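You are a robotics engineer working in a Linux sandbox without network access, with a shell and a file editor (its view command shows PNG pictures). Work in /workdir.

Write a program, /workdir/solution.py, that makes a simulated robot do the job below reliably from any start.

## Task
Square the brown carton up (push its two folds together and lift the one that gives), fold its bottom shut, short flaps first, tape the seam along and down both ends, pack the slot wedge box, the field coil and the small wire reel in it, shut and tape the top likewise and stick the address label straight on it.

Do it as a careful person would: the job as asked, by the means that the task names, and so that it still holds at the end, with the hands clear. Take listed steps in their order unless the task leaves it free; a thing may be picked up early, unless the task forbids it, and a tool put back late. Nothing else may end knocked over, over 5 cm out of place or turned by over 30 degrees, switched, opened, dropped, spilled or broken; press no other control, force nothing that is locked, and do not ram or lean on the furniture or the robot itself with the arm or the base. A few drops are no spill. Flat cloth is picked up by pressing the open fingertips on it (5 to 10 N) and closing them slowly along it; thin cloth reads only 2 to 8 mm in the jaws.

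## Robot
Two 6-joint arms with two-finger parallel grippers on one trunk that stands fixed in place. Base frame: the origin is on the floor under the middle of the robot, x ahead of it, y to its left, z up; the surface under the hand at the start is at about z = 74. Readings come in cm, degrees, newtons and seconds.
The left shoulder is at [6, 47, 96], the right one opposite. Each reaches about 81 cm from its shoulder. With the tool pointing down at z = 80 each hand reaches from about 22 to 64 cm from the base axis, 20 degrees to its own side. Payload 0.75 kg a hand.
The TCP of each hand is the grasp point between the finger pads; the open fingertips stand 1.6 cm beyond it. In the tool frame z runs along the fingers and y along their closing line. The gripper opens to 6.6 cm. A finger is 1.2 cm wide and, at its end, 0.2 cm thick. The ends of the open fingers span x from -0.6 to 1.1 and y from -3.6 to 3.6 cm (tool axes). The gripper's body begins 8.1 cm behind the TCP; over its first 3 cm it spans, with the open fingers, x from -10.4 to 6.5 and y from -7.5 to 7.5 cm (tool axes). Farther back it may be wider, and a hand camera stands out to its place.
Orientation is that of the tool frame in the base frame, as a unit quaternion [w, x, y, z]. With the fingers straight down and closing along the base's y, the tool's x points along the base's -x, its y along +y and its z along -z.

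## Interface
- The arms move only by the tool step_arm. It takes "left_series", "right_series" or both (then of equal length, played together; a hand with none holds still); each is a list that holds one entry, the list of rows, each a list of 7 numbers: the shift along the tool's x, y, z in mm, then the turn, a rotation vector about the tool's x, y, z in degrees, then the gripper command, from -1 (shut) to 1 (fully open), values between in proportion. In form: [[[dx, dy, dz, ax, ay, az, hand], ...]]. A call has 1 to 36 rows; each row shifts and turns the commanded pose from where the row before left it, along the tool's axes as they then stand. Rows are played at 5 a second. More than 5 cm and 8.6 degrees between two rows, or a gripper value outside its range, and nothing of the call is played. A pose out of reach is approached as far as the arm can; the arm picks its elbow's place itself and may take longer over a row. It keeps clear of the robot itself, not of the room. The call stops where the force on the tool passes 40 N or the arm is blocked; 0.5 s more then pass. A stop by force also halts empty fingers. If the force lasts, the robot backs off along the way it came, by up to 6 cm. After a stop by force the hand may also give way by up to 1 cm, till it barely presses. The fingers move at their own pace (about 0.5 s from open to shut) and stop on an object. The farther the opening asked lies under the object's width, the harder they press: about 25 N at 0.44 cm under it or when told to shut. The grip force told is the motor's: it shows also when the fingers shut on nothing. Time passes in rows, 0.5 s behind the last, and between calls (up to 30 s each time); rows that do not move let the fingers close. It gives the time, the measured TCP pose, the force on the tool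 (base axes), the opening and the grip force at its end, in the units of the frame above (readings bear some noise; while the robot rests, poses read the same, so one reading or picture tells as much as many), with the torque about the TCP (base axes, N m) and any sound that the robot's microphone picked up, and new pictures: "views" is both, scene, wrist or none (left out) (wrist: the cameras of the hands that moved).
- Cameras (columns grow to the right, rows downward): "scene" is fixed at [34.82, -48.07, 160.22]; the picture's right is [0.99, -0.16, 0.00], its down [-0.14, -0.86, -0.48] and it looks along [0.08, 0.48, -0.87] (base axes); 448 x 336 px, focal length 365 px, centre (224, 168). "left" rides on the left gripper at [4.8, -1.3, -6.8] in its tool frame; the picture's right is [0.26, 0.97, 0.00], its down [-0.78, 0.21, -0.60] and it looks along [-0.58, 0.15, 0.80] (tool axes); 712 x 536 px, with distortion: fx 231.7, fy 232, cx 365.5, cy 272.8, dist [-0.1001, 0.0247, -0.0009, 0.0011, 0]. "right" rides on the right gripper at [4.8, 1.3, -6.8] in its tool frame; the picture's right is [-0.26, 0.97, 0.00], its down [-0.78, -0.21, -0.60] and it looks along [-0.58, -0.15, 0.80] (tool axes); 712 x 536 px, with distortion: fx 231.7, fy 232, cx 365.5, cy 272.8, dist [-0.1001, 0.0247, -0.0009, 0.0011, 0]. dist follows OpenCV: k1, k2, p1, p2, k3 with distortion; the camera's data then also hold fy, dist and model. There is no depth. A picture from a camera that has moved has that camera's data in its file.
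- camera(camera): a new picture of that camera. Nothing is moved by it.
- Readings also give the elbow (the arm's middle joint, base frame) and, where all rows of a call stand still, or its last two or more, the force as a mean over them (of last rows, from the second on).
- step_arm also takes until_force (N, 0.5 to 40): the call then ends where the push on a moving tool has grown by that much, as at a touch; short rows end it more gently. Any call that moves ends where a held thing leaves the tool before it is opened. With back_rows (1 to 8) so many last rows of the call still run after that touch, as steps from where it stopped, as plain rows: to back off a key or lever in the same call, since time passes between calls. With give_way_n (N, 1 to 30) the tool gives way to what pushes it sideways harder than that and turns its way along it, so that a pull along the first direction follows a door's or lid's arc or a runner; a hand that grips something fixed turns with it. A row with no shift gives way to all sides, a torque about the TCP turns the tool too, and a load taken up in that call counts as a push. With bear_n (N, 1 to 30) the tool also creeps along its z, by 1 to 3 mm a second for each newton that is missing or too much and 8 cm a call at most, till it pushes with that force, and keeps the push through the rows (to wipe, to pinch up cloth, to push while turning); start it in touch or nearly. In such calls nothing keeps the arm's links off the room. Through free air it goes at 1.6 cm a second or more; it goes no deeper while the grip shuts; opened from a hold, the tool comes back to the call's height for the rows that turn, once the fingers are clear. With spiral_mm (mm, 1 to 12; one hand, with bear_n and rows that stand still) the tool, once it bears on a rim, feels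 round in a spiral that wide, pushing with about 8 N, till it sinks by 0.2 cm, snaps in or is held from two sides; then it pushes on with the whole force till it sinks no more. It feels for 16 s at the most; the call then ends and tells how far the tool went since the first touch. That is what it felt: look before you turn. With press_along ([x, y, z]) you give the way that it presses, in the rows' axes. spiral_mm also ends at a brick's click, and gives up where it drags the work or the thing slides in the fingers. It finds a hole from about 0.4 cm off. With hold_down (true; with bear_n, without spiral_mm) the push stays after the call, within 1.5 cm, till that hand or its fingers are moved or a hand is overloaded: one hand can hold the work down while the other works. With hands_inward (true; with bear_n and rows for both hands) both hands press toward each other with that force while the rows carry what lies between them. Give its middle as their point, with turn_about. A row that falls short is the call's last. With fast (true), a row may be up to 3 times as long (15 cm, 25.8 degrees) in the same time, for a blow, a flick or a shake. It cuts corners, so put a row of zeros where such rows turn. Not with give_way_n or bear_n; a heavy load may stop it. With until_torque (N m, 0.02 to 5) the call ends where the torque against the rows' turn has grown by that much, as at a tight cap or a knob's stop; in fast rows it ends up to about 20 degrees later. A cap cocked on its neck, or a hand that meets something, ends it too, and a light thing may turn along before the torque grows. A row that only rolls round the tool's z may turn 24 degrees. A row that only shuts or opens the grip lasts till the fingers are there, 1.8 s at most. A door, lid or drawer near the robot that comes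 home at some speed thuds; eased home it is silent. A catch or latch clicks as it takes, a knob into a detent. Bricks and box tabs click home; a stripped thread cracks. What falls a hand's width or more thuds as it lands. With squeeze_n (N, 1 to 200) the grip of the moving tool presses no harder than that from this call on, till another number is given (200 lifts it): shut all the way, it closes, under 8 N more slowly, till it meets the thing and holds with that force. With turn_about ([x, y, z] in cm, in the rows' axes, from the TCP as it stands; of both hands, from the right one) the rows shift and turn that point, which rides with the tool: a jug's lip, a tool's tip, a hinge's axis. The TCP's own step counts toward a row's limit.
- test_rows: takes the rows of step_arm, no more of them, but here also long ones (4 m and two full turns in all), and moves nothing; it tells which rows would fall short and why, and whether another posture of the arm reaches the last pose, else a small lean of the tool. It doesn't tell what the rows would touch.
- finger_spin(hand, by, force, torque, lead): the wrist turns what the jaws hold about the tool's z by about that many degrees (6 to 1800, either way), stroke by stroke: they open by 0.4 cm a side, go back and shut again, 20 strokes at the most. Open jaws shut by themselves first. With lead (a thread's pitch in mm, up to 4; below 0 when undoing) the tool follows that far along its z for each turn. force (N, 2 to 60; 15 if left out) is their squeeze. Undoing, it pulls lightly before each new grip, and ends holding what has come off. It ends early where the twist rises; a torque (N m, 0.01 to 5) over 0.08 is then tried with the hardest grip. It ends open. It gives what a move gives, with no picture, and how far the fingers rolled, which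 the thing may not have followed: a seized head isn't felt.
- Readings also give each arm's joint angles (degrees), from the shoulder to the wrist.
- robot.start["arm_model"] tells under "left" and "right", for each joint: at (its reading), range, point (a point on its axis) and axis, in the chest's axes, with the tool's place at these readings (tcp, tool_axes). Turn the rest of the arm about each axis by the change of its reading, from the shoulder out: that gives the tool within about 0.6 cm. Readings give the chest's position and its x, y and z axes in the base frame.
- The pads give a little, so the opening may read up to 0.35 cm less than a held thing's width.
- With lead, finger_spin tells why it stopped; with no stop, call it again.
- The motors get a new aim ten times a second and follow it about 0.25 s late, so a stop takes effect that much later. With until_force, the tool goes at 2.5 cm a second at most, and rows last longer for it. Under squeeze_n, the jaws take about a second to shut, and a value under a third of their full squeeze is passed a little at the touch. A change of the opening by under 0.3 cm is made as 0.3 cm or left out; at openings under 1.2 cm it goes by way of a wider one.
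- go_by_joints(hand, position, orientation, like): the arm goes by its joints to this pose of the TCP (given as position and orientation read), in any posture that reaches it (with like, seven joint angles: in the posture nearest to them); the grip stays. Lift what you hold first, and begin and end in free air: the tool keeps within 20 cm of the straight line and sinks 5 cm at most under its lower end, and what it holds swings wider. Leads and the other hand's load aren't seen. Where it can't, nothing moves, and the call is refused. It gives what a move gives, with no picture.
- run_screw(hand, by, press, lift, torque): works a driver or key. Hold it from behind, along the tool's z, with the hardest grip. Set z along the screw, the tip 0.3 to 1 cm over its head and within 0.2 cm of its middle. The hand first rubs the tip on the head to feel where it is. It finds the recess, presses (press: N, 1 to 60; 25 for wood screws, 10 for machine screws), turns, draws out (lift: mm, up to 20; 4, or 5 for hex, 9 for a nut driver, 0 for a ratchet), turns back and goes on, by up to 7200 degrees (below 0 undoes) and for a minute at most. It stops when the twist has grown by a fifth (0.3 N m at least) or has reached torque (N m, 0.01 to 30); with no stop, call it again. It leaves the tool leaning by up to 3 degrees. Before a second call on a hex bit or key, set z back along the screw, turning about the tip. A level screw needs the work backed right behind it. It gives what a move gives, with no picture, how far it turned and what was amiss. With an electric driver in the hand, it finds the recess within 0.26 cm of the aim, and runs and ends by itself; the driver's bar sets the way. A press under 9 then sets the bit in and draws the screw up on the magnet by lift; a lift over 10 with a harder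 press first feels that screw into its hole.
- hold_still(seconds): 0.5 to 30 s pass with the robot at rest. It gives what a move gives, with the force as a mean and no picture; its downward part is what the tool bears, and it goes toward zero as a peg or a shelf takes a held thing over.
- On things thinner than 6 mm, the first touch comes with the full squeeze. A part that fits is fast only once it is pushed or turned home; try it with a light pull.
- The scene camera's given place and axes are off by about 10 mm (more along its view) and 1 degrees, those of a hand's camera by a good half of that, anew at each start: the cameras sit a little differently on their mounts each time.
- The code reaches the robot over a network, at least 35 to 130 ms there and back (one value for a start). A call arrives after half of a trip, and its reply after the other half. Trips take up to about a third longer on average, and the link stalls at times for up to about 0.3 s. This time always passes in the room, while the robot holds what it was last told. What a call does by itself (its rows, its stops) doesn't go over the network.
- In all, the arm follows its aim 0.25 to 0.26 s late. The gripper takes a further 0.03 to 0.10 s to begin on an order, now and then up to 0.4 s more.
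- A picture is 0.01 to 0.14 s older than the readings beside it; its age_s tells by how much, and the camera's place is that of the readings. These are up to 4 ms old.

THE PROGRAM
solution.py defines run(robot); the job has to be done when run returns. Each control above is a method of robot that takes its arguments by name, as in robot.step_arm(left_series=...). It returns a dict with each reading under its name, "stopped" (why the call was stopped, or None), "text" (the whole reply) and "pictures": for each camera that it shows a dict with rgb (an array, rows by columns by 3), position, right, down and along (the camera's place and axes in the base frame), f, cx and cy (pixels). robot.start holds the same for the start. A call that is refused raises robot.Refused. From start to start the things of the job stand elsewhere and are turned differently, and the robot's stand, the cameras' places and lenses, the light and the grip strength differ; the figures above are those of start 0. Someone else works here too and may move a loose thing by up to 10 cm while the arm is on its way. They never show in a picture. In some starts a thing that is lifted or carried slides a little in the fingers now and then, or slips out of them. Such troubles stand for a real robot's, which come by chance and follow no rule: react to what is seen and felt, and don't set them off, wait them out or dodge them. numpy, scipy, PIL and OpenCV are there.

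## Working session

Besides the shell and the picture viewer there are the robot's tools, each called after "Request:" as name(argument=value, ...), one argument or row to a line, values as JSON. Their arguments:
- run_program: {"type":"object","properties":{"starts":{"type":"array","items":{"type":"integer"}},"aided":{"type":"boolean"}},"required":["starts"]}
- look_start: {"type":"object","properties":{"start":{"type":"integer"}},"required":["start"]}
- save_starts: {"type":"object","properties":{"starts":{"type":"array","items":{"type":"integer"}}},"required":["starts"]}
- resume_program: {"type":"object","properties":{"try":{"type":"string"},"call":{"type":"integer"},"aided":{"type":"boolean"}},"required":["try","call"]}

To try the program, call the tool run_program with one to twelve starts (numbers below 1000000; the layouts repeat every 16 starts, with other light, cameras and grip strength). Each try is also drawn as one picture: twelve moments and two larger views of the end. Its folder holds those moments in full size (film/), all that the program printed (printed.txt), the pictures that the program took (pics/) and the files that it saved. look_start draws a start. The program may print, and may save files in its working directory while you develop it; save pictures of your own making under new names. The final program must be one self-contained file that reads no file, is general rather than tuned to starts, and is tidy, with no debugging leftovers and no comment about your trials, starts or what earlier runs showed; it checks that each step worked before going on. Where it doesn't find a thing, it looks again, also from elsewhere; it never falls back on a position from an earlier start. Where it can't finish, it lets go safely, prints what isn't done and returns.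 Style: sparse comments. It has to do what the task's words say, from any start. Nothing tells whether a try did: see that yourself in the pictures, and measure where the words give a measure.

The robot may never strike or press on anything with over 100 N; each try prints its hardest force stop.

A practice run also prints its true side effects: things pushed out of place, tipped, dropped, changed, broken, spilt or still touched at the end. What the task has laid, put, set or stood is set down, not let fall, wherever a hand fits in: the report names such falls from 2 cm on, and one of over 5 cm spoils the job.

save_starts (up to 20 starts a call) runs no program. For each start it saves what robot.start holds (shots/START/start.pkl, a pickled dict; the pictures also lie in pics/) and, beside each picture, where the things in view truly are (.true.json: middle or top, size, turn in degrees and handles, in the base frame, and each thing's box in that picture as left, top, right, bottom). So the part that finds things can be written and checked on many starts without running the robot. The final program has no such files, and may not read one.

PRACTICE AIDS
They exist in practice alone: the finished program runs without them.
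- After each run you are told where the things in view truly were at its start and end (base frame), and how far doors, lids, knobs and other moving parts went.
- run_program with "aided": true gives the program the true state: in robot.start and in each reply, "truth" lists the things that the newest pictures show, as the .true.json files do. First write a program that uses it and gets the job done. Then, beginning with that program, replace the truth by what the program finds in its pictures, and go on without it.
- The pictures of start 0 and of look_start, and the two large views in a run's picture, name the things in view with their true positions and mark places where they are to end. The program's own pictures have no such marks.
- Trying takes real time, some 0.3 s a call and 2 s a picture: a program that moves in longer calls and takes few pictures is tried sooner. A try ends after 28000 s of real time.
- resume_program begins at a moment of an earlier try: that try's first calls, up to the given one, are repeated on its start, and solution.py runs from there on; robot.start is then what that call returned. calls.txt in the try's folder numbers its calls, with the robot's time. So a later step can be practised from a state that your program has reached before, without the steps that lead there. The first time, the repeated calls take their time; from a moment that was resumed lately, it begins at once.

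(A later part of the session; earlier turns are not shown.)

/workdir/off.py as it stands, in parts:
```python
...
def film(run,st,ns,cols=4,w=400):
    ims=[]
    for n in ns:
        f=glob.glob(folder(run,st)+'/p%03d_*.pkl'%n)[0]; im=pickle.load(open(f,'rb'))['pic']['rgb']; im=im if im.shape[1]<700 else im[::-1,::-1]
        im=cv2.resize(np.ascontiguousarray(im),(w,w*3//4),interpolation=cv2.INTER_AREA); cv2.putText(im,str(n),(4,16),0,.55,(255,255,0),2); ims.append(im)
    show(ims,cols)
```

Request:
run_program(
  starts=[2,13,5,8,0],
  aided=true,
)

```text
start 2: the program ran to its end; ended at 318 s after 213 calls; force stops 0; side effects: none; picture: runs/078_start2/film.png
truly, at the start (base frame, cm): brown carton middle [42.0, 6.8, 74.2], turned -101.0 degrees; slot wedge box middle [40.4, 31.4, 76.1], turned -91.0 degrees; brown carton inside top [37.7, 7.6, 81.8], turned -101.0 degrees; field coil middle [49.5, 36.1, 76.2], turned -91.0 degrees; small wire reel middle [49.4, 26.3, 76.5], turned -91.0 degrees; address label middle [36.4, -35.7, 81.5], turned -56.0 degrees; packing board middle [45.2, 31.3, 74.3], turned -91.0 degrees; brown carton back bottom flap middle [30.5, -6.3, 75.1], turned to 0.0 degrees (shut 90.0, open 0.0); brown carton back wall middle [39.2, -7.9, 75.1], turned to 178.0 degrees (shut 90.0, open 0.0); brown carton left wall middle [42.6, 9.7, 74.8], turned to 2.0 degrees (shut 90.0, open 0.0); brown carton left bottom flap middle [34.3, 11.3, 74.8], turned to 0.0 degrees (shut 90.0, open 0.0); brown carton left top flap middle [50.9, 8.2, 74.8], turned to 0.0 degrees (shut 90.0, open 0.0); brown carton front bottom flap middle [33.3, 8.4, 74.2], turned to 0.0 degrees (shut 90.0, open 0.0); brown carton back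 top flap middle [48.0, -9.6, 75.1], turned to 0.0 degrees (shut 90.0, open 0.0); brown carton front top flap middle [50.8, 5.1, 74.2], turned to 0.0 degrees (shut 90.0, open 0.0); label feeder middle [39.1, -33.8, 77.7], turned -56.0 degrees
truly, at the end (base frame, cm): brown carton middle [37.8, 3.2, 89.5], turned -45.0 degrees; slot wedge box middle [40.4, 31.4, 76.1], turned -91.0 degrees; field coil middle [49.5, 36.1, 76.2], turned -91.0 degrees; small wire reel middle [49.4, 26.3, 76.5], turned -91.0 degrees; address label middle [36.4, -35.7, 81.5], turned -56.0 degrees; brown carton front top flap middle [31.5, -3.0, 89.3], turned to 3.3 degrees (shut 90.0, open 0.0); brown carton front bottom flap middle [43.1, 8.4, 86.5], turned to 52.0 degrees (shut 90.0, open 0.0); brown carton right top flap middle [39.5, -10.6, 81.9], turned to -0.7 degrees (shut 90.0, open 0.0); brown carton left top flap middle [24.4, 4.7, 81.8], turned to 0.0 degrees (shut 90.0, open 0.0); label feeder middle [39.1, -33.8, 77.7], turned -56.0 degrees; packing board middle [45.2, 31.3, 74.3], turned -91.0 degrees; blue tape gun middle [60.1, -40.1, 76.9], turned 96.0 degrees; carton leaflet middle [77.3, 1.8, 87.3], turned -91.0 degrees
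truly, parts that move: brown carton back bottom flap turns from 90 (shut) to 0 (open) degrees: 0 at the start, -1.5 to 90.4 on the way, 51.7 at the end; brown carton back wall turns from 90 (shut) to 0 (open) degrees: 178 at the start, 45 to 178 on the way, 92.6 at the end; brown carton left wall turns from 90 (shut) to 0 (open) degrees: 2 at the start, 2 to 135 on the way, 87.7 at the end; brown carton left bottom flap turns from 90 (shut) to 0 (open) degrees: 0 at the start, -1.4 to 169.3 on the way, 90.9 at the end; brown carton left top flap turns from 90 (shut) to 0 (open) degrees: 0 at the start, 0 to 0 on the way, 0 at the end; brown carton front bottom flap turns from 90 (shut) to 0 (open) degrees: 0 at the start, -1.5 to 90.4 on the way, 52 at the end; brown carton back top flap turns from 90 (shut) to 0 (open) degrees: 0 at the start, -0.2 to 3.6 on the way, 0.8 at the end; brown carton front top flap turns from 90 (shut) to 0 (open) degrees: 0 at the start, -1.7 to 15.4 on the way, 3.3 at the end

start 13: the program ran to its end; ended at 280 s after 203 calls; force stops 0; side effects: none; picture: runs/078_start13/film.png
truly, at the start (base frame, cm): brown carton middle [44.2, 6.5, 74.2], turned -95.0 degrees; slot wedge box middle [41.1, 31.1, 76.1], turned -72.0 degrees; brown carton inside top [39.8, 6.8, 81.8], turned -95.0 degrees; field coil middle [48.1, 38.5, 76.2], turned -72.0 degrees; small wire reel middle [51.2, 29.2, 76.5], turned -72.0 degrees; address label middle [34.0, -30.5, 81.5], turned -77.0 degrees; brown carton back bottom flap middle [34.2, -7.8, 75.1], turned to 0.0 degrees (shut 90.0, open 0.0); brown carton front bottom flap middle [35.4, 7.2, 74.2], turned to 0.0 degrees (shut 90.0, open 0.0); brown carton left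 bottom flap middle [36.0, 10.2, 74.8], turned to 0.0 degrees (shut 90.0, open 0.0); brown carton back wall middle [43.0, -8.5, 75.1], turned to 178.0 degrees (shut 90.0, open 0.0); brown carton left wall middle [44.4, 9.5, 74.8], turned to 2.0 degrees (shut 90.0, open 0.0); packing board middle [45.7, 32.6, 74.3], turned -72.0 degrees; brown carton back top flap middle [51.9, -9.2, 75.1], turned to 0.0 degrees (shut 90.0, open 0.0); label feeder middle [37.2, -29.7, 77.7], turned -77.0 degrees; brown carton front top flap middle [53.1, 5.8, 74.2], turned to 0.0 degrees (shut 90.0, open 0.0); brown carton left top flap middle [52.9, 8.8, 74.8], turned to 0.0 degrees (shut 90.0, open 0.0)
truly, at the end (base frame, cm): brown carton middle [39.7, 2.0, 89.5], turned -85.0 degrees; slot wedge box middle [41.1, 31.1, 76.1], turned -72.0 degrees; field coil middle [48.1, 38.5, 76.2], turned -72.0 degrees; small wire reel middle [51.2, 29.2, 76.5], turned -72.0 degrees; address label middle [34.0, -30.5, 81.5], turned -77.0 degrees; brown carton front top flap middle [31.2, 1.2, 88.1], turned to 22.0 degrees (shut 90.0, open 0.0); brown carton front bottom flap middle [47.1, 2.6, 86.5], turned to 52.7 degrees (shut 90.0, open 0.0); brown carton right wall middle [40.7, -9.0, 81.8], turned to 87.4 degrees (shut 90.0, open 0.0); brown carton left wall middle [38.8, 12.3, 81.8], turned to 87.4 degrees (shut 90.0, open 0.0); brown carton right top flap middle [32.3, -9.8, 81.9], turned to -0.0 degrees (shut 90.0, open 0.0); brown carton left top flap middle [30.3, 11.5, 81.8], turned to 0.0 degrees (shut 90.0, open 0.0); brown carton back bottom flap middle [47.2, 2.0, 77.2], turned to 51.5 degrees (shut 90.0, open 0.0); brown carton back wall middle [39.8, 1.3, 74.2], turned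 to 92.6 degrees (shut 90.0, open 0.0); brown carton back top flap middle [31.0, 0.5, 74.2], turned to 0.8 degrees (shut 90.0, open 0.0); label feeder middle [37.2, -29.7, 77.7], turned -77.0 degrees; packing board middle [45.7, 32.6, 74.3], turned -72.0 degrees
truly, parts that move: brown carton back bottom flap turns from 90 (shut) to 0 (open) degrees: 0 at the start, -1.5 to 91 on the way, 51.5 at the end; brown carton front bottom flap turns from 90 (shut) to 0 (open) degrees: 0 at the start, -1.5 to 90.4 on the way, 52.7 at the end; brown carton left bottom flap turns from 90 (shut) to 0 (open) degrees: 0 at the start, -0.6 to 170.1 on the way, 90.1 at the end; brown carton back wall turns from 90 (shut) to 0 (open) degrees: 178 at the start, 45 to 178 on the way, 92.6 at the end; brown carton left wall turns from 90 (shut) to 0 (open) degrees: 2 at the start, 2 to 135 on the way, 87.4 at the end; brown carton back top flap turns from 90 (shut) to 0 (open) degrees: 0 at the start, 0 to 6.4 on the way, 0.8 at the end; brown carton front top flap turns from 90 (shut) to 0 (open) degrees: 0 at the start, -3.9 to 54 on the way, 22 at the end; brown carton left top flap turns from 90 (shut) to 0 (open) degrees: 0 at the start, 0 to 0 on the way, 0 at the end

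start 5: the program ran to its end; ended at 277 s after 189 calls; force stops 0; side effects: none; picture: runs/078_start5/film.png
truly, at the start (base frame, cm): brown carton middle [41.8, 6.2, 74.2], turned -79.0 degrees; slot wedge box middle [42.3, 30.9, 76.1], turned -99.0 degrees; brown carton inside top [37.5, 5.4, 81.8], turned -79.0 degrees; field coil middle [52.0, 34.2, 76.2], turned -99.0 degrees; small wire reel middle [50.4, 24.5, 76.5], turned -99.0 degrees; address label middle [36.5, -31.8, 81.5], turned -102.0 degrees; packing board middle [47.0, 30.1, 74.3], turned -99.0 degrees; brown carton left wall middle [41.3, 9.2, 74.8], turned to 2.0 degrees (shut 90.0, open 0.0); brown carton back bottom flap middle [36.0, -10.2, 75.1], turned to 0.0 degrees (shut 90.0, open 0.0); brown carton left top flap middle [49.6, 10.8, 74.8], turned to 0.0 degrees (shut 90.0, open 0.0); brown carton left bottom flap middle [32.9, 7.5, 74.8], turned to 0.0 degrees (shut 90.0, open 0.0); brown carton front bottom flap middle [33.1, 4.5, 74.2], turned to 0.0 degrees (shut 90.0, open 0.0); brown carton front top flap middle [50.6, 7.9, 74.2], turned to 0.0 degrees (shut 90.0, open 0.0); brown carton back wall middle [44.7, -8.5, 75.1], turned to 178.0 degrees (shut 90.0, open 0.0); brown carton back top flap middle [53.4, -6.8, 75.1], turned to 0.0 degrees (shut 90.0, open 0.0); label feeder middle [39.7, -32.5, 77.7], turned -102.0 degrees
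truly, at the end (base frame, cm): brown carton middle [37.1, -9.3, 78.3], turned -154.0 degrees; slot wedge box middle [42.4, 30.8, 76.1], turned -99.0 degrees; brown carton inside top [33.1, -1.4, 79.2], turned -154.0 degrees; field coil middle [52.0, 34.2, 76.2], turned -99.0 degrees; small wire reel middle [50.4, 24.5, 76.5], turned -99.0 degrees; brown carton back top flap middle [33.7, -2.9, 94.5], turned to -0.7 degrees (shut 90.0, open 0.0); brown carton right top flap middle [27.0, -12.9, 89.7], turned to 1.3 degrees (shut 90.0, open 0.0); brown carton back wall middle [31.4, 1.8, 87.3], turned to 90.7 degrees (shut 90.0, open 0.0); brown carton left top flap middle [46.0, -3.5, 89.7], turned to 0.7 degrees (shut 90.0, open 0.0); brown carton front top flap middle [39.4, -13.9, 85.5], turned to 0.7 degrees (shut 90.0, open 0.0); brown carton right wall middle [24.7, -8.5, 82.8], turned to 89.3 degrees (shut 90.0, open 0.0); brown carton left wall middle [43.8, 1.0, 82.8], turned to 89.3 degrees (shut 90.0, open 0.0); brown carton back bottom flap middle [30.5, 3.5, 79.5], turned to 52.0 degrees (shut 90.0, open 0.0); brown carton left bottom flap middle [39.2, 1.8, 78.9], turned to 88.5 degrees (shut 90.0, open 0.0); brown carton right bottom flap middle [26.8, -4.2, 78.9], turned to 87.6 degrees (shut 90.0, open 0.0); brown carton front bottom flap middle [34.1, -3.2, 74.2], turned to 54.0 degrees (shut 90.0, open 0.0)
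truly, parts that move: brown carton left wall turns from 90 (shut) to 0 (open) degrees: 2 at the start, 2 to 135 on the way, 89.3 at the end; brown carton back bottom flap turns from 90 (shut) to 0 (open) degrees: 0 at the start, -1.6 to 90.6 on the way, 52 at the end; brown carton left top flap turns from 90 (shut) to 0 (open) degrees: 0 at the start, 0 to 5.6 on the way, 0.7 at the end; brown carton left bottom flap turns from 90 (shut) to 0 (open) degrees: 0 at the start, -0.2 to 169 on the way, 88.5 at the end; brown carton front bottom flap turns from 90 (shut) to 0 (open) degrees: 0 at the start, -1.5 to 90.4 on the way, 54 at the end; brown carton front top flap turns from 90 (shut) to 0 (open) degrees: 0 at the start, -3.5 to 3.8 on the way, 0.7 at the end; brown carton back wall turns from 90 (shut) to 0 (open) degrees: 178 at the start, 45 to 178 on the way, 90.7 at the end; brown carton back top flap turns from 90 (shut) to 0 (open) degrees: 0 at the start, -1.5 to 5.6 on the way, -0.7 at the end

start 8: the program ran to its end; ended at 533 s after 361 calls; force stops 1, the hardest at 40 N; side effects: pk reel was dropped, not set down; small wire reel was let fall 6 cm into its place; picture: runs/078_start8/film.png
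truly, at the start (base frame, cm): brown carton middle [46.4, 6.7, 74.2], turned -86.0 degrees; slot wedge box middle [42.7, 32.4, 76.1], turned -86.0 degrees; brown carton inside top [42.0, 6.4, 81.8], turned -86.0 degrees; field coil middle [51.3, 37.8, 76.2], turned -86.0 degrees; small wire reel middle [52.0, 28.0, 76.5], turned -86.0 degrees; address label middle [35.3, -33.2, 81.5], turned -82.0 degrees; packing board middle [47.5, 32.7, 74.3], turned -86.0 degrees; brown carton back bottom flap middle [38.6, -8.8, 75.1], turned to 0.0 degrees (shut 90.0, open 0.0); brown carton back wall middle [47.5, -8.2, 75.1], turned to 178.0 degrees (shut 90.0, open 0.0); brown carton front bottom flap middle [37.6, 6.1, 74.2], turned to 0.0 degrees (shut 90.0, open 0.0); brown carton left bottom flap middle [37.8, 9.2, 74.8], turned to 0.0 degrees (shut 90.0, open 0.0); brown carton left wall middle [46.2, 9.8, 74.8], turned to 2.0 degrees (shut 90.0, open 0.0); label feeder middle [38.6, -32.7, 77.7], turned -82.0 degrees; brown carton back top flap middle [56.4, -7.6, 75.1], turned to 0.0 degrees (shut 90.0, open 0.0); brown carton left top flap middle [54.7, 10.4, 74.8], turned to 0.0 degrees (shut 90.0, open 0.0); brown carton front top flap middle [55.3, 7.4, 74.2], turned to 0.0 degrees (shut 90.0, open 0.0)
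truly, at the end (base frame, cm): brown carton middle [40.0, 2.2, 79.2], turned -35.0 degrees; address label middle [35.5, -7.2, 84.5], turned -125.0 degrees; label feeder middle [38.7, -32.7, 77.7], turned -83.0 degrees; brown carton back top flap middle [33.8, -7.6, 84.3], turned to 90.4 degrees (shut 90.0, open 0.0); brown carton right top flap middle [41.4, -8.2, 83.9], turned to 90.3 degrees (shut 90.0, open 0.0); brown carton back wall middle [31.6, -10.7, 79.2], turned to 91.8 degrees (shut 90.0, open 0.0); packing board middle [47.5, 32.7, 74.3], turned -86.0 degrees; brown carton right wall middle [44.6, -10.3, 79.2], turned to 88.2 degrees (shut 90.0, open 0.0); brown carton front top flap middle [37.8, -0.9, 84.3], turned to 90.3 degrees (shut 90.0, open 0.0); brown carton left top flap middle [30.2, -0.3, 83.9], turned to 90.4 degrees (shut 90.0, open 0.0); blue tape gun middle [57.6, -38.3, 76.9], turned 93.0 degrees; brown carton left wall middle [27.0, 1.8, 79.2], turned to 88.2 degrees (shut 90.0, open 0.0)
truly, parts that move: brown carton back bottom flap turns from 90 (shut) to 0 (open) degrees: 0 at the start, -1.5 to 90.3 on the way, 90 at the end; brown carton back wall turns from 90 (shut) to 0 (open) degrees: 178 at the start, 45 to 178 on the way, 91.8 at the end; brown carton front bottom flap turns from 90 (shut) to 0 (open) degrees: 0 at the start, -1.5 to 90.3 on the way, 89.9 at the end; brown carton left bottom flap turns from 90 (shut) to 0 (open) degrees: 0 at the start, -1.2 to 172 on the way, 89.7 at the end; brown carton left wall turns from 90 (shut) to 0 (open) degrees: 2 at the start, 2 to 135 on the way, 88.2 at the end; brown carton back top flap turns from 90 (shut) to 0 (open) degrees: 0 at the start, -19.8 to 90.4 on the way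, 90.4 at the end; brown carton left top flap turns from 90 (shut) to 0 (open) degrees: 0 at the start, 0 to 169 on the way, 90.4 at the end; brown carton front top flap turns from 90 (shut) to 0 (open) degrees: 0 at the start, -14.5 to 90.3 on the way, 90.3 at the end

start 0: the program ran to its end; ended at 291 s after 201 calls; force stops 0; side effects: none; picture: runs/078_start0/film.png
truly, at the start (base frame, cm): brown carton middle [41.8, 6.2, 74.2], turned -72.0 degrees; slot wedge box middle [42.2, 31.7, 76.1], turned -101.0 degrees; brown carton inside top [37.5, 4.9, 81.8], turned -72.0 degrees; field coil middle [51.9, 34.7, 76.2], turned -101.0 degrees; small wire reel middle [50.1, 25.1, 76.5], turned -101.0 degrees; address label middle [34.2, -33.2, 81.5], turned -80.0 degrees; brown carton back bottom flap middle [38.0, -10.8, 75.1], turned to 0.0 degrees (shut 90.0, open 0.0); packing board middle [46.9, 30.8, 74.3], turned -101.0 degrees; brown carton back wall middle [46.4, -8.0, 75.1], turned to 178.0 degrees (shut 90.0, open 0.0); brown carton front bottom flap middle [33.3, 3.5, 74.2], turned to 0.0 degrees (shut 90.0, open 0.0); brown carton left top flap middle [48.9, 11.8, 74.8], turned to 0.0 degrees (shut 90.0, open 0.0); brown carton left bottom flap middle [32.8, 6.5, 74.8], turned to 0.0 degrees (shut 90.0, open 0.0); brown carton left wall middle [40.8, 9.1, 74.8], turned to 2.0 degrees (shut 90.0, open 0.0); brown carton front top flap middle [50.2, 9.0, 74.2], turned to 0.0 degrees (shut 90.0, open 0.0); brown carton back top flap middle [54.9, -5.2, 75.1], turned to 0.0 degrees (shut 90.0, open 0.0); label feeder middle [37.4, -32.7, 77.7], turned -80.0 degrees
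truly, at the end (base frame, cm): brown carton middle [40.4, 1.2, 89.5], turned -87.0 degrees; slot wedge box middle [42.2, 31.6, 76.1], turned -100.0 degrees; field coil middle [51.9, 34.7, 76.2], turned -101.0 degrees; small wire reel middle [50.1, 25.1, 76.5], turned -101.0 degrees; address label middle [34.2, -33.2, 81.5], turned -80.0 degrees; brown carton front top flap middle [31.8, 0.7, 88.0], turned to 23.2 degrees (shut 90.0, open 0.0); brown carton front bottom flap middle [48.0, 1.6, 86.7], turned to 47.6 degrees (shut 90.0, open 0.0); brown carton right wall middle [41.0, -9.8, 81.8], turned to 87.4 degrees (shut 90.0, open 0.0); brown carton right top flap middle [32.5, -10.3, 81.9], turned to -0.0 degrees (shut 90.0, open 0.0); brown carton left wall middle [39.8, 11.5, 81.8], turned to 87.4 degrees (shut 90.0, open 0.0); brown carton left top flap middle [31.3, 11.0, 81.8], turned to 0.0 degrees (shut 90.0, open 0.0); brown carton back bottom flap middle [47.9, 0.9, 77.1], turned to 51.2 degrees (shut 90.0, open 0.0); brown carton back wall middle [40.4, 0.5, 74.2], turned to 92.6 degrees (shut 90.0, open 0.0); label feeder middle [37.4, -32.7, 77.7], turned -80.0 degrees; packing board middle [46.9, 30.8, 74.3], turned -101.0 degrees; blue tape gun middle [54.8, -35.3, 76.9], turned 86.0 degrees
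truly, parts that move: brown carton back bottom flap turns from 90 (shut) to 0 (open) degrees: 0 at the start, -1.5 to 90.8 on the way, 51.2 at the end; brown carton back wall turns from 90 (shut) to 0 (open) degrees: 178 at the start, 45 to 178 on the way, 92.6 at the end; brown carton front bottom flap turns from 90 (shut) to 0 (open) degrees: 0 at the start, -1.5 to 90.3 on the way, 47.6 at the end; brown carton left top flap turns from 90 (shut) to 0 (open) degrees: 0 at the start, 0 to 0 on the way, 0 at the end; brown carton left bottom flap turns from 90 (shut) to 0 (open) degrees: 0 at the start, -1.3 to 165.4 on the way, 88.7 at the end; brown carton left wall turns from 90 (shut) to 0 (open) degrees: 2 at the start, 2 to 135 on the way, 87.4 at the end; brown carton front top flap turns from 90 (shut) to 0 (open) degrees: 0 at the start, -3.2 to 57 on the way, 23.2 at the end; brown carton back top flap turns from 90 (shut) to 0 (open) degrees: 0 at the start, 0 to 5.4 on the way, 0.8 at the end
```

```bash
cd /workdir && grep -E "~|FIT|FAILED|>>|heard|stopped|reach" runs/078_start8/log.txt | sed -E 's/\[\[[^ ].*\]\] surprise/s/; s/ \| carton [^l]*lag/ lag/' | cut -c1-210
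```

```text
>> survey
   FIT flat_carton [2, 3, 4] [46.9 -0.7 93.8] grade 0.99 s 8 TRUE brown car [46.4 6.7] -86
   FIT flat_carton [6, 7, 8] [46.9 -0.5 93.7] grade 0.97 s 5 TRUE brown car [46.4 6.7] -86
   FIT board [3, 7] [47.1 32.6 4.0] grade 0.89 s 7 TRUE packing b [47.5 32.7] -86
   FIT feeder [4, 8] [35.5 -33.1 7.8] grade 0.94 s 3 TRUE address l [35.3 -33.2] -82
   FIT lying_gun [4, 8] [56.9 -38.9 91.9] grade 0.82 s 4 TRUE blue tape [56.9 -39.2] 92
   FIT box [3, 7] [42.6 32.6 -85.8] grade 0.98 s 1 TRUE slot wedg [42.7 32.4] -86
   FIT box [3, 7] [51.1 37.9 -86.5] grade 0.92 s 0 TRUE field coi [51.3 37.8] -86
   FIT box [3, 7] [51.9 28.2 -86.1] grade 0.97 s 0 TRUE small wir [52.0 28.0] -86
>> make_room
   FIT flat_carton [10, 11, 12] [46.9 -0.5 93.7] grade 0.97 s 2 TRUE brown car [46.4 6.7] -86
   FIT flat_carton [18, 19, 20] [42.7 1.1 90.7] grade 0.98 s 2 TRUE brown car [42.7 8.3] -89
>> square_up
   ~ touched 0.27 1.01 table -0.05 0.31 #27 baw=178 | carton [42.9 8.4 74.2] yaw -89 tilt 0 lag [0.0 0.0 0.0] [0.0 0.0 0.0] 
   ~ 10N #29 baw=174.7 lew=5.3 | carton [43.0 8.4 74.2] yaw -90 tilt 0 lag [-0.2 0.1 -0.0] [0.2 0.1 0.6] 
   ~ lifted #31 baw=171.1 lew=8.9 | carton [43.0 8.2 74.2] yaw -90 tilt 0 lag [-0.2 0.2 -0.0] [0.4 0.4 1.1] 
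   ~ 42 #33 baw=141.3 lew=38.7 | carton [43.3 8.3 74.2] yaw -89 tilt 0 lag [-0.4 0.0 -0.0] [-0.4 0.7 0.7] 
   ~ 95 #36  | carton [43.2 8.9 74.2] yaw -88 tilt 0 lag [-0.1 -0.3 0.2] [-0.4 0.5 -0.0] 
   ~ alone #38  | carton [43.2 8.9 74.2] yaw -88 tilt 0 lag [0.0 0.0 0.0] [-0.4 0.5 -0.0] 
   ~ 135 #40 baw=45 lew=135 riw=135 | carton [43.4 8.8 74.2] yaw -89 tilt 0 lag [-0.0 0.0 -0.2] [-0.4 0.1 -0.6] 
   FIT box [44, 45, 46] [42.9 8.0 90.4 -3.3] grade 0.96 s 5 TRUE mid [42.9 7.5 81.8] 91 baw=93.2 lew=86.8 riw=86.8 
>> stand_up
   FIT box [49, 50, 51] [43.0 8.1 90.4 -3.3] grade 0.97 s 3 TRUE mid [42.9 7.5 81.8] 91 baw=93.2 lew=86.8 riw=86.8 
   ~ upright #55  | carton [26.3 -0.4 87.0] yaw -89 tilt 89 lag [-0.2 -0.1 -0.4] [-0.2 0.3 -0.2] 
>> set_in_place
   FIT box [59, 60, 61] [33.9 -0.1 90.7 0.6 -1.7 2.2 2.7 -1.8] grade 0.85 s 3 TRUE [34.0 -0.2 91.3]  
   FIT box [68, 69, 70] [35.6 -3.7 147.2 0.2 -0.6 3.3 4.2 -2.6] grade 0.81 s 7 TRUE [35.7 -3.8 147.4]  
>> fold
   FIT box [72, 73, 74] [35.6 -3.7 147.6 0.7 -1.4 3.0 1.4 -0.9] grade 0.98 s 2 TRUE [35.7 -3.8 147.4]  
   ~ in #77 lebf=121.2 ribf=119.2 | carton [31.6 -10.5 86.6] yaw -32 tilt 90 lag [0.2 0.2 -0.4] [-0.3 0.4 -0.4] 
#79 mv t=104.6 | L[27.2 1.3 89.7] F[4 -8 4] w2.3 | R[44.1 -9.3 90.2] F[6 6 3] w2.3 stopped in row 2 (left hand): the held thing left the tool; the commanded pose is now the measured one
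#80 mv t=105.7 | L[26.6 1.4 89.6] F[-5 8 -2] w0.8 | R[44.7 -9.7 90.4] F[7 8 3] w1.1 stopped in row 2 (right hand): the held thing left the tool; the commanded pose is now the measured one
   ~ creased #81 lebf=172 ribf=164.5 | carton [31.7 -10.6 86.7] yaw -32 tilt 90 lag [0.0 0.0 0.0] [0.0 0.0 0.0] 
   FIT box [85, 86, 87] [35.7 -3.8 147.6 1.3 90.2 0.2 100.5 -1.4] grade 0.91 s 4 TRUE [35.8 -4.0 147.8]  
   ~ long #91 batf=6.1 frtf=-4 | carton [32.0 -9.3 86.6] yaw -32 tilt 90 lag [-1.7 -1.4 -0.6] [0.0 0.0 -0.7] 
   FIT box [93, 94, 95] [35.7 -3.2 148.4 1.7 90.2 47.0 100.5 45.1] grade 0.96 s 5 TRUE [35.7 -3.4 148.4] babf=45.7 frbf=46.1 
>> tape
   FIT lying_gun [97, 98] [57.0 -39.1 91.8] grade 0.81 s 6 TRUE blue tape [56.9 -39.2] 92
   FIT box [108, 109, 110] [-0.0 -0.1 0.0 0.9 -0.2 0.1] grade 0.70 s 3 
   ~ start #111  | carton [31.5 -9.9 86.6] yaw -32 tilt 90 pe gun [55.3 -15.0 111.0] yaw 9 tilt 90 lag [-0.3 -0.1 -0.5] [0.0 0.0 0.0] ROLLER read [-17.8 -0.5 4.8] true [-18.0 -0.6 4.8] tq -0.2
   ~ wall #114  | carton [31.5 -9.9 86.6] yaw -32 tilt 90 pe gun [49.8 -11.7 100.4] yaw -33 tilt 90 lag [-0.3 -0.1 -0.5] [0.4 -0.4 0.1] ROLLER read [-11.4 -0.0 -5.6] true [-12.3 -0.3 -6.0] tq 1.0
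#115 mv t=156.2 | R[44.9 -9.6 113.8] F[14 8 8] w2.2 heard: rip, rip, rip
   ~ landed #116  | carton [31.5 -9.9 86.6] yaw -32 tilt 90 pe gun [46.1 -9.8 107.3] yaw -26 tilt 90 lag [-0.3 -0.1 -0.5] [0.2 -0.0 -0.2] ROLLER read [-7.1 0.0 1.4] true [-7.5 0.0 1.1] tq -0.3
#117 mv t=158.0 | R[40.7 -7.2 113.7] F[10 11 7] w2.2 heard: rip
   ~ bear #118  | carton [31.5 -9.9 86.6] yaw -32 tilt 90 pe gun [42.4 -7.7 107.7] yaw -32 tilt 90 lag [-0.3 -0.1 -0.5] [-0.0 0.2 -0.2] ROLLER read [-4.3 0.1 1.4] true [-4.6 0.2 1.1] tq -0.2
#121 mv t=171.5 | R[22.7 3.7 108.3] F[-0 -12 0] w2.2 heard: rip, rip, rip
   ~ bear #122  | carton [31.5 -9.8 86.6] yaw -32 tilt 90 pe gun [26.5 2.3 106.4] yaw -30 tilt 90 lag [-0.1 0.0 -0.0] [-0.4 0.5 0.8] ROLLER read [4.7 -0.0 0.9] true [4.0 -0.1 1.1] tq 0.7
#125 mv t=175.7 | R[19.6 5.8 107.0] F[2 -13 1] w2.2 heard: rip
   ~ bear #126  | carton [31.4 -10.0 86.6] yaw -32 tilt 90 pe gun [23.5 4.2 105.7] yaw -30 tilt 90 lag [-0.1 -0.0 -0.3] [-0.5 0.6 1.4] ROLLER read [7.5 0.1 0.4] true [6.1 -0.2 1.2] tq 0.9
#127 mv t=177.6 | R[14.3 8.8 105.1] F[2 -16 -9] w2.1 heard: rip
   ~ beyond #129  | carton [31.4 -10.0 86.6] yaw -32 tilt 90 pe gun [16.3 8.3 103.0] yaw -33 tilt 90 lag [-0.1 0.0 -0.3] [0.0 0.0 0.0] ROLLER read [14.1 0.4 -0.9] true [14.0 0.4 -1.2] tq -0.6
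#130 mv t=180.8 | R[16.0 8.7 100.4] F[-6 4 1] w2.3 heard: rip
   ~ down #131  | carton [31.6 -10.2 86.6] yaw -31 tilt 90 pe gun [19.5 6.9 98.7] yaw -32 tilt 91 lag [-0.2 0.1 -0.3] [-1.1 0.2 -0.3] ROLLER read [10.4 -0.2 -4.4] true [12.0 -0.5 -6.3] tq -1.1
#132 mv t=183.8 | R[22.7 4.7 106.7] F[-5 21 2] w2.3 heard: snap
   ~ cut #133  | carton [31.6 -10.2 86.6] yaw -31 tilt 90 pe gun [25.0 3.9 102.2] yaw -31 tilt 91 lag [-0.2 0.1 -0.3] [-0.6 -0.3 -0.8] ROLLER read [10.9 -0.8 -3.8] true [13.1 -1.3 -4.7] tq -0.8
   ~ put back #143  | carton [31.7 -10.0 86.6] yaw -31 tilt 90 pe gun [57.5 -38.7 76.9] yaw 93 tilt 0 lag [0.1 -0.1 0.0] [0.0 0.0 0.0] 
   FIT box [145, 146, 147] [35.9 -3.3 149.2 2.1 85.7 87.3 84.8 87.5] grade 0.88 s 3 TRUE [35.9 -3.5 149.2]  
>> turn_over
   FIT box [150, 151, 152] [35.9 -3.4 149.3 2.6 84.8 88.4 82.9 88.8] grade 0.94 s 4 TRUE [35.9 -3.5 149.2]  
   ~ hanging #156  | carton [45.3 0.9 90.4] yaw -89 tilt 167 lag [0.1 -0.2 0.1] [0.1 0.1 0.1] 
   FIT box [161, 162, 163] [44.0 0.6 90.5 1.8] grade 0.90 s 2 TRUE mid [43.9 0.8 81.8] 91  
>> stand_up2
   FIT box [166, 167, 168] [44.0 0.6 90.6 1.9] grade 0.96 s 2 TRUE mid [43.9 0.8 81.8] 91  
   ~ upright #172  | carton [41.4 0.0 79.4] yaw -91 tilt 90 lag [-0.4 -0.4 0.0] [0.0 -0.0 -0.0] 
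>> set_in_place2
   FIT box [176, 177, 178] [33.7 -0.1 88.9 -3.8 -0.9 0.0 0.4 0.3] grade 0.88 s 2 TRUE [33.8 -0.1 89.2]  
   FIT box [185, 186, 187] [35.2 -3.6 147.7 -1.0 5.4 -0.7 -3.1 -0.3] grade 0.80 s 3 TRUE [35.5 -4.0 148.0]  
>> pack2
   FIT box [193, 194] [42.7 32.7 -86.0] grade 0.98 s 1 TRUE slot wedg [42.7 32.4] -86
   FIT box [200, 201] [35.0 -3.4 145.7 -2.0 4.5 -19.8 -3.6 -1.5] grade 0.74 s 2 TRUE [35.4 -3.9 146.2] batf=-6.8 
   ~ release #205 batf=-6.8 | carton [39.5 2.7 79.2] yaw -34 tilt 90 lag [-0.2 0.2 -0.8] [0.2 0.2 0.0] GOODS slot  [3.2 2.3 3.5]/7 field [9.9 -43.5 2.1]/0 small [3.9 -35.7 2.4]/0
   ~ packed #209 batf=-6.8 | carton [39.5 2.7 79.2] yaw -34 tilt 90 lag [0.0 0.0 0.0] [0.2 0.2 0.0] GOODS slot  [3.4 2.3 2.1]/0 field [9.9 -43.5 2.1]/0 small [3.9 -35.7 2.4]/0
   FIT box [211, 212] [51.3 38.3 -86.1] grade 1.00 s 0 TRUE field coi [51.3 37.8] -86
   FIT box [218, 219] [34.9 -3.3 145.2 -2.4 5.8 -19.6 -4.6 -1.0] grade 0.72 s 2 TRUE [35.4 -3.9 146.2] batf=-6.8 
   ~ release #223 batf=-6.8 | carton [39.5 2.7 79.2] yaw -34 tilt 90 lag [0.1 0.0 -0.5] [0.2 0.2 -0.0] GOODS slot  [3.4 2.3 2.1]/0 field [-2.5 3.8 3.4]/7 small [3.9 -35.7 2.4]/0
   ~ packed #227 batf=-6.8 | carton [39.5 2.7 79.2] yaw -34 tilt 90 lag [0.0 0.0 0.0] [0.2 0.2 -0.0] GOODS slot  [3.4 2.3 2.1]/0 field [-2.5 3.8 2.1]/8 small [3.9 -35.7 2.4]/0
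   FIT box [229, 230] [52.1 28.4 -86.3] grade 0.94 s 1 TRUE small wir [52.0 28.0] -86
   FIT box [236, 237] [35.0 -3.4 145.9 -2.5 4.8 -19.9 -3.2 -1.5] grade 0.77 s 4 TRUE [35.4 -3.9 146.2] batf=-6.8 
#240 mv t=345.5 | L[37.1 -3.3 83.8] F[2 -5 3] w4.8 stopped in row 10 (left hand): the force on the tool passed its limit at 40 N (the readings are from after the stop); the commanded pose is now the me
   ~ release #241 batf=-9.6 frtf=9.9 | carton [39.6 2.6 79.2] yaw -34 tilt 90 lag [0.0 0.0 0.0] [0.2 0.2 -0.1] GOODS slot  [3.3 2.4 2.1]/0 field [-2.5 3.7 2.1]/8 small [-1.9 -1.4 8.8]/17
   ~ packed #245 batf=-6.8 | carton [39.6 2.6 79.3] yaw -34 tilt 90 lag [0.0 0.0 0.0] [0.2 0.2 -0.1] GOODS slot  [3.5 2.4 2.1]/0 field [-2.5 3.9 2.1]/7 small [-1.1 -1.3 2.4]/5
>> fold2
   FIT box [247, 248, 249] [35.2 -3.6 145.5 -1.7 3.4 -19.6 -1.9 -0.2] grade 0.84 s 5 TRUE [35.5 -3.9 145.9] batf=-6.8 
   ~ in #252 letf=117.6 ritf=121.1 | carton [39.6 2.6 79.3] yaw -34 tilt 90 lag [0.0 0.3 -0.5] [-0.2 0.2 -0.2] 
#254 mv t=361.3 | L[27.4 1.5 82.5] F[4 -9 2] w2.1 | R[44.0 -9.7 82.7] F[0 2 1] w2.2 stopped in row 2 (left hand): the held thing left the tool; the commanded pose is now the measured one
#255 mv t=363.0 | L[26.9 1.7 82.5] F[-1 3 -1] w0.9 | R[44.5 -10.2 82.6] F[1 1 1] w1.1 stopped in row 3 (left hand): the held thing left the tool; the commanded pose is now the measured one
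   ~ creased #256 letf=169 ritf=167.3 | carton [39.9 2.2 79.3] yaw -35 tilt 90 lag [0.0 0.0 0.0] [0.0 0.0 0.0] 
   FIT box [260, 261, 262] [35.7 -4.1 145.4 -1.7 89.8 -5.6 90.0 -0.2] grade 0.91 s 2 TRUE [35.7 -4.2 145.5] batf=-6.8 letf=90.3 ritf=90.4 
   ~ long #265 batf=90.4 frtf=90.3 letf=90.5 ritf=90.4 | carton [40.0 2.2 79.2] yaw -35 tilt 90 lag [-1.6 -1.1 -0.6] [0.2 0.1 -0.8] 
   FIT box [267, 268, 269] [35.7 -4.0 145.5 -1.8 79.2 45.1 90.0 44.2] grade 0.94 s 2 TRUE [35.7 -4.2 145.5] batf=45.5 frtf=45.1 letf=90.3 ritf=90.4 
>> tape2
   FIT lying_gun [271, 272] [57.6 -38.5 93.1] grade 0.79 s 3 TRUE blue tape [57.5 -38.7] 93
   FIT box [282, 283, 284] [-0.0 -0.1 -0.3 0.7 -0.4 0.1] grade 0.66 s 5 
   ~ start #285 batf=90.3 frtf=90.3 letf=90.3 ritf=90.3 | carton [39.8 2.2 79.2] yaw -34 tilt 90 pe gun [54.9 -16.6 102.5] yaw -109 tilt 90 lag [-0.1 0.1 -0.4] [0.0 0.0 0.0] ROLLER read [-17.7 -0.2 3.9] true [-
#288 mv t=408.8 | R[48.3 -12.9 99.0] F[18 5 -4] w2.2 heard: rip
   ~ wall #289 batf=90.3 frtf=90.3 letf=90.3 ritf=90.3 | carton [39.8 2.2 79.2] yaw -34 tilt 90 pe gun [49.4 -12.9 92.6] yaw -37 tilt 90 lag [-0.1 0.1 -0.4] [0.5 -0.4 0.5] ROLLER read [-11.3 0.2 -6.1] true [-12
#290 mv t=412.7 | R[45.2 -10.9 106.2] F[8 6 11] w2.2 heard: snap, rip, rip
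   ~ landed #291 batf=90.3 frtf=90.3 letf=90.3 ritf=90.3 | carton [39.8 2.2 79.2] yaw -34 tilt 90 pe gun [46.2 -10.8 99.7] yaw 155 tilt 90 lag [-0.1 0.1 -0.4] [-0.0 -0.0 -0.1] ROLLER read [-7.2 -0.4 1.4] true [
#292 mv t=414.5 | R[41.0 -8.4 106.1] F[10 8 5] w2.2 heard: rip
   ~ bear #293 batf=90.3 frtf=90.3 letf=90.3 ritf=90.3 | carton [39.8 2.2 79.2] yaw -34 tilt 90 pe gun [42.5 -8.7 100.2] yaw -41 tilt 89 lag [-0.1 0.1 -0.4] [-0.2 0.4 -0.2] ROLLER read [-4.4 0.2 1.4] true [-4.6
#296 mv t=427.9 | R[23.2 3.4 101.4] F[1 -13 1] w2.2 heard: rip, rip, rip
   ~ bear #297 batf=90.2 frtf=90.3 ritf=90.3 | carton [39.8 2.2 79.2] yaw -34 tilt 90 pe gun [26.8 2.2 99.3] yaw -34 tilt 89 lag [-0.0 0.0 -0.0] [-0.3 0.6 0.4] ROLLER read [5.1 0.2 1.1] true [4.6 -0.1 1.3] tq 0
#300 mv t=432.0 | R[20.1 5.6 100.7] F[1 -13 1] w2.2 heard: rip
   ~ bear #301 batf=90.2 frtf=90.3 ritf=90.3 | carton [39.8 2.2 79.2] yaw -34 tilt 90 pe gun [23.7 4.3 98.9] yaw -34 tilt 89 lag [-0.1 -0.2 -0.3] [-0.3 0.6 0.4] ROLLER read [8.1 0.2 1.0] true [7.6 -0.2 1.3] tq 
#302 mv t=433.9 | R[15.4 8.5 98.9] F[3 -19 -6] w2.2 heard: rip
   ~ beyond #304 batf=90.2 frtf=90.3 letf=90.3 ritf=90.3 | carton [39.8 2.2 79.2] yaw -34 tilt 90 pe gun [17.1 9.0 95.9] yaw -35 tilt 90 lag [-0.1 -0.2 -0.3] [0.0 0.0 0.0] ROLLER read [14.1 0.2 -0.7] true [14.0
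#305 mv t=437.0 | R[16.5 9.0 93.0] F[-6 4 0] w2.3 heard: rip, snap, rip
   ~ down #306 batf=90.2 frtf=90.3 letf=90.3 ritf=90.3 | carton [39.9 2.2 79.2] yaw -34 tilt 90 pe gun [20.0 7.6 91.4] yaw -32 tilt 91 lag [-0.1 -0.2 -0.3] [-0.7 0.2 -0.1] ROLLER read [10.8 -0.2 -4.6] true [12.
#307 mv t=440.0 | R[22.8 4.6 99.1] F[-7 20 -3] w2.3 heard: snap
   ~ cut #308 batf=90.2 frtf=90.3 letf=90.3 ritf=90.3 | carton [39.9 2.2 79.2] yaw -34 tilt 90 pe gun [25.2 4.2 94.8] yaw -29 tilt 92 lag [-0.1 -0.2 -0.3] [-0.0 -0.4 -0.5] ROLLER read [11.3 -0.6 -4.0] true [12.
   ~ put back #319 batf=90.1 frtf=90.3 letf=90.3 ritf=90.3 | carton [39.9 2.2 79.2] yaw -34 tilt 90 pe gun [57.6 -38.3 76.9] yaw 93 tilt 0 lag [0.1 -0.1 -0.1] [0.0 0.0 0.0] 
   FIT box [321, 322, 323] [35.7 -4.0 145.4 -2.4 84.6 87.2 90.0 86.6] grade 0.89 s 1 TRUE [35.7 -4.2 145.5] batf=90.1 frtf=90.3 letf=90.3 ritf=90.3 
>> label2
   FIT feeder [326, 327] [35.4 -33.1 7.7] grade 0.82 s 2 TRUE address l [35.3 -33.2] -82
   ~ peeled #335 batf=90.1 frtf=90.3 letf=90.3 ritf=90.3 | carton [39.9 2.2 79.2] yaw -34 tilt 90 pe gun [57.6 -38.3 76.9] yaw 93 tilt 0 lag [-0.1 0.1 -0.3] [0.0 0.0 0.0] LABEL [-15.3 25.5 8.8] yaw 34 tilt 53 z
   FIT box [339, 340] [-0.6 0.0 0.1 -1.3 0.5 -0.3] grade 1.00 s 0 
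   ~ aligned #343 batf=90.1 frtf=90.3 letf=90.3 ritf=90.3 | carton [39.9 2.2 79.2] yaw -34 tilt 90 pe gun [57.6 -38.3 76.9] yaw 93 tilt 0 lag [-0.1 0.0 0.1] [0.0 0.0 0.0] LABEL [-1.0 2.5 4.7] yaw 1 tilt 35 z [8
   ~ pressed #349 batf=90.2 frtf=90.3 letf=90.2 ritf=90.3 | carton [40.0 2.3 79.2] yaw -35 tilt 90 pe gun [57.6 -38.3 76.9] yaw 93 tilt 0 lag [-0.1 0.0 -0.8] [0.0 0.1 -0.2] LABEL [-1.5 2.7 0.8] yaw -0 tilt 0 z 
   ~ done #360 batf=90.4 frtf=90.3 letf=90.4 ritf=90.3 | carton [40.0 2.2 79.2] yaw -35 tilt 90 pe gun [57.6 -38.3 76.9] yaw 93 tilt 0 lag [0.0 0.0 0.0] [0.1 0.0 0.0] LABEL [-1.4 2.6 0.1] yaw -0 tilt 0 z [84.4,
```

```bash
cd /workdir && for s in 2 13 5 0; do echo == $s; sed -n '/>> tape/,/>> turn_over/p' runs/078_start$s/log.txt | grep -E "~|FIT|FAILED|heard|stopped|reach" | sed -E 's/\[\[[^ ].*\]\] surprise/s/; s/ \| carton .*lag \[[^]]*\]/ lag/; s/\| [LR]\[.* w[0-9.]+//' | cut -c1-190; done
```

```text
== 2
   FIT lying_gun [97, 98] [59.3 -40.1 98.9] grade 0.80 s 6 TRUE blue tape [59.4 -39.9] 98
   FIT box [107, 108, 109] [0.2 0.1 -0.8 0.1 9.2 -0.1] grade 0.60 s 7 
   ~ start #110 lebf=93.2 lag [0.0 0.0 0.0] ROLLER read [-17.7 -0.4 4.1] true [-17.9 -4.1 4.1] tq -0.2
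   ~ wall #113 lebf=93.2 lag [0.5 -0.4 0.1] ROLLER read [-11.2 -0.0 -5.6] true [-12.4 -3.6 -6.0] tq 1.0
   ~ landed #115 lebf=93.2 lag [0.3 -0.0 -0.4] ROLLER read [-7.2 -0.1 1.6] true [-7.5 -3.5 1.3] tq -0.1
   ~ bear #117 lebf=93.2 lag [0.0 0.3 -0.4] ROLLER read [-4.3 0.1 1.6] true [-4.6 -3.3 1.3] tq -0.1
   ~ bear #121 frbf=53.3 lebf=93.2 lag [-0.3 0.5 0.7] ROLLER read [4.8 -0.1 1.0] true [3.7 -3.4 1.3] tq 0.7
   ~ bear #125 frbf=53.3 lebf=93.2 lag [-0.4 0.5 1.1] ROLLER read [7.7 -0.1 0.7] true [6.3 -3.7 1.3] tq 0.7
   ~ beyond #128 frbf=53.3 lebf=93.3 lag [0.0 0.0 0.0] ROLLER read [13.6 0.3 -0.8] true [12.9 -3.2 -1.0] tq -0.6
   ~ down #130 frbf=53.3 lebf=93.3 lag [-0.3 -0.0 -0.2] ROLLER read [11.2 -0.3 -4.6] true [12.2 -4.5 -6.2] tq -1.3
   ~ cut #132 frbf=53.3 lebf=93.3 lag [0.0 -0.3 -1.2] ROLLER read [11.5 -1.0 -3.4] true [13.0 -5.3 -3.9] tq -0.9
   ~ put back #143 babf=53.3 frbf=53.2 lebf=93.2 lag [0.0 0.0 0.0] 
   FIT box [145, 146, 147] [35.3 -2.8 145.8 2.7 78.3 53.8 80.6 91.1] grade 0.77 s 6 TRUE [35.5 -2.7 145.9] babf=53.3 frbf=53.2 lebf=93.2 
== 13
   FIT lying_gun [98, 99] [54.1 -37.6 87.0] grade 0.81 s 6 TRUE blue tape [54.7 -37.3] 87
   FIT box [108, 109, 110] [0.2 0.2 -0.5 -0.8 5.8 0.6] grade 0.73 s 3 
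   ~ start #111  lag [0.0 0.0 0.0] ROLLER read [-17.8 -0.3 4.8] true [-18.1 -2.4 4.5] tq -0.3
   ~ wall #116  lag [0.4 -0.5 -0.2] ROLLER read [-11.4 -0.2 -5.4] true [-12.3 -2.5 -5.9] tq 0.8
   ~ landed #118  lag [0.3 0.0 -0.5] ROLLER read [-7.2 0.1 1.7] true [-7.6 -2.0 1.2] tq -0.3
   ~ bear #120  lag [0.1 0.3 -0.5] ROLLER read [-4.3 0.3 1.7] true [-4.8 -2.0 1.2] tq -0.2
   ~ bear #124 frbf=48.8 lag [-0.5 0.5 1.1] ROLLER read [4.5 -0.1 0.7] true [2.9 -0.8 1.2] tq 0.7
   ~ bear #128 frbf=47.9 lebf=101.9 ribf=99.3 lag [-0.6 0.5 1.8] ROLLER read [7.3 -0.2 0.2] true [5.3 -0.7 1.1] tq 0.8
   ~ beyond #131 frbf=42.4 lebf=102.4 ribf=99.7 lag [0.0 0.0 0.0] ROLLER read [16.3 1.0 -2.6] true [15.1 1.8 -2.8] tq -0.4
   ~ down #133 frbf=47.1 lebf=102.4 ribf=98.9 lag [-0.4 -0.1 0.1] ROLLER read [11.4 -0.4 -5.1] true [12.2 -0.6 -6.7] tq -1.1
   ~ cut #135 frbf=73.2 lebf=102.1 ribf=95.1 lag [1.7 -0.9 0.3] ROLLER read [14.0 -0.3 -5.1] true [16.3 -1.6 -5.8] tq -1.1
   ~ put back #145 babf=53.7 frbf=53.2 lebf=92.7 lag [0.0 0.0 0.0] 
   FIT box [147, 148, 149] [36.1 -1.2 142.6 0.6 90.0 53.2 83.2 86.6] grade 0.80 s 3 TRUE [36.7 -1.0 143.0] babf=53.7 frbf=53.2 lebf=92.7 
== 5
   FIT lying_gun [98, 99] [57.0 -38.6 90.0] grade 0.82 s 7 TRUE blue tape [56.9 -38.9] 90
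   FIT box [108, 109, 110] [0.3 -0.0 -0.8 -1.2 10.5 -0.2] grade 0.61 s 10 
   ~ start #111  lag [0.0 0.0 0.0] ROLLER read [-18.0 -0.6 4.6] true [-18.1 -4.3 4.5] tq -0.3
   ~ wall #115  lag [0.7 -0.6 0.0] ROLLER read [-10.9 -0.0 -5.6] true [-12.4 -3.6 -6.1] tq 0.8
   ~ landed #117  lag [0.3 -0.1 -0.5] ROLLER read [-7.1 -0.1 1.7] true [-7.4 -3.7 1.3] tq -0.3
   ~ bear #119  lag [-0.1 0.1 -0.5] ROLLER read [-4.2 0.0 1.7] true [-4.2 -3.6 1.3] tq -0.2
   ~ bear #123 frbf=45 lag [-0.5 0.5 0.7] ROLLER read [4.8 0.1 0.7] true [3.0 -0.3 1.0] tq 0.4
   ~ bear #127 frbf=42.9 lebf=95.8 lag [-0.7 0.5 1.4] ROLLER read [7.6 0.1 0.2] true [5.1 -0.2 1.0] tq 0.5
   ~ beyond #130 frbf=42.4 frtf=3.8 lebf=96.8 lag [0.0 0.0 0.0] ROLLER read [15.9 0.8 -2.1] true [14.5 3.0 -2.9] tq -0.3
   ~ down #132 frbf=53.9 lebf=96.8 lag [0.5 -0.3 -0.2] ROLLER read [12.2 -0.5 -4.7] true [12.6 1.1 -6.5] tq -1.1
   ~ cut #134 frbf=87.2 lebf=96.8 lag [0.6 -0.5 -1.5] ROLLER read [12.7 -1.1 -3.2] true [13.9 0.4 -3.8] tq -1.2
   ~ put back #145 babf=53.3 frbf=52.9 lag [0.0 0.0 0.0] 
   FIT box [147, 148, 149] [31.2 3.9 163.6 2.5 79.6 52.9 85.1 85.5] grade 0.77 s 3 TRUE [31.2 3.5 164.0] babf=53.3 frbf=52.9 
== 0
   FIT lying_gun [97, 98] [54.6 -35.3 87.2] grade 0.83 s 4 TRUE blue tape [54.5 -35.5] 87
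   FIT box [107, 108, 109] [-0.0 0.2 -1.0 -0.5 10.8 1.1] grade 0.71 s 9 
   ~ start #110  lag [0.0 0.0 0.0] ROLLER read [-17.9 -0.1 4.9] true [-18.1 -4.0 5.0] tq -0.2
   ~ wall #114  lag [0.8 -0.6 -0.1] ROLLER read [-10.9 -0.0 -5.4] true [-12.4 -3.8 -5.7] tq 0.6
   ~ landed #116  lag [0.3 -0.2 -0.3] ROLLER read [-7.0 0.0 1.6] true [-7.4 -3.8 1.3] tq -0.3
   ~ bear #118  lag [-0.0 0.1 -0.4] ROLLER read [-4.0 -0.0 1.6] true [-4.4 -3.8 1.4] tq -0.2
   ~ bear #122 frbf=53.2 lag [-0.6 0.4 1.3] ROLLER read [4.4 -0.1 0.5] true [2.7 -4.2 1.2] tq 0.8
   ~ bear #126 frbf=53.2 lebf=97.3 ribf=94.6 lag [-0.9 0.5 2.0] ROLLER read [7.0 -0.2 -0.1] true [4.9 -1.9 1.2] tq 0.9
   ~ beyond #129 frbf=48 lebf=98.5 ribf=95.3 lag [0.0 0.0 0.0] ROLLER read [15.9 0.7 -2.6] true [15.3 -0.0 -3.0] tq -0.3
   ~ down #131 frbf=48 lebf=98.5 ribf=95.1 lag [-0.4 -0.1 -0.1] ROLLER read [11.5 -0.4 -5.0] true [12.4 -1.9 -6.4] tq -1.1
   ~ cut #133 frbf=47.8 lebf=98.5 ribf=94.5 lag [0.2 -0.2 -1.2] ROLLER read [12.3 -0.9 -3.6] true [13.8 -2.2 -4.0] tq -1.0
   ~ put back #144 babf=53.5 frbf=47.6 lag [0.0 0.0 0.0] 
   FIT box [146, 147, 148] [35.7 -1.4 138.7 -0.9 88.8 47.6 78.4 87.5] grade 0.74 s 3 TRUE [35.8 -1.5 138.8] babf=53.5 frbf=47.6 
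```

```bash
cd /workdir && python3 - <<'EOF'
from off import *
film(78,8,[146,147,322,323,241,243,358,359],4,400)
EOF
ls runs/078_start8/film
```

```text
00_0s.png
01_54s.png
02_117s.png
03_184s.png
04_259s.png
05_325s.png
06_363s.png
07_404s.png
08_437s.png
09_465s.png
10_501s.png
11_533s.pngTraceback (most recent call last):
  File "<stdin>", line 2, in <module>
  File "/workdir/off.py", line 14, in film
    f=glob.glob(folder(run,st)+'/p%03d_*.pkl'%n)[0]; im=pickle.load(open(f,'rb'))['pic']['rgb']; im=im if im.shape[1]<700 else im[::-1,::-1]
      ~~~~~~~~~~~~~~~~~~~~~~~~~~~~~~~~~~~~~~~~~~^^^
IndexError: list index out of range
```

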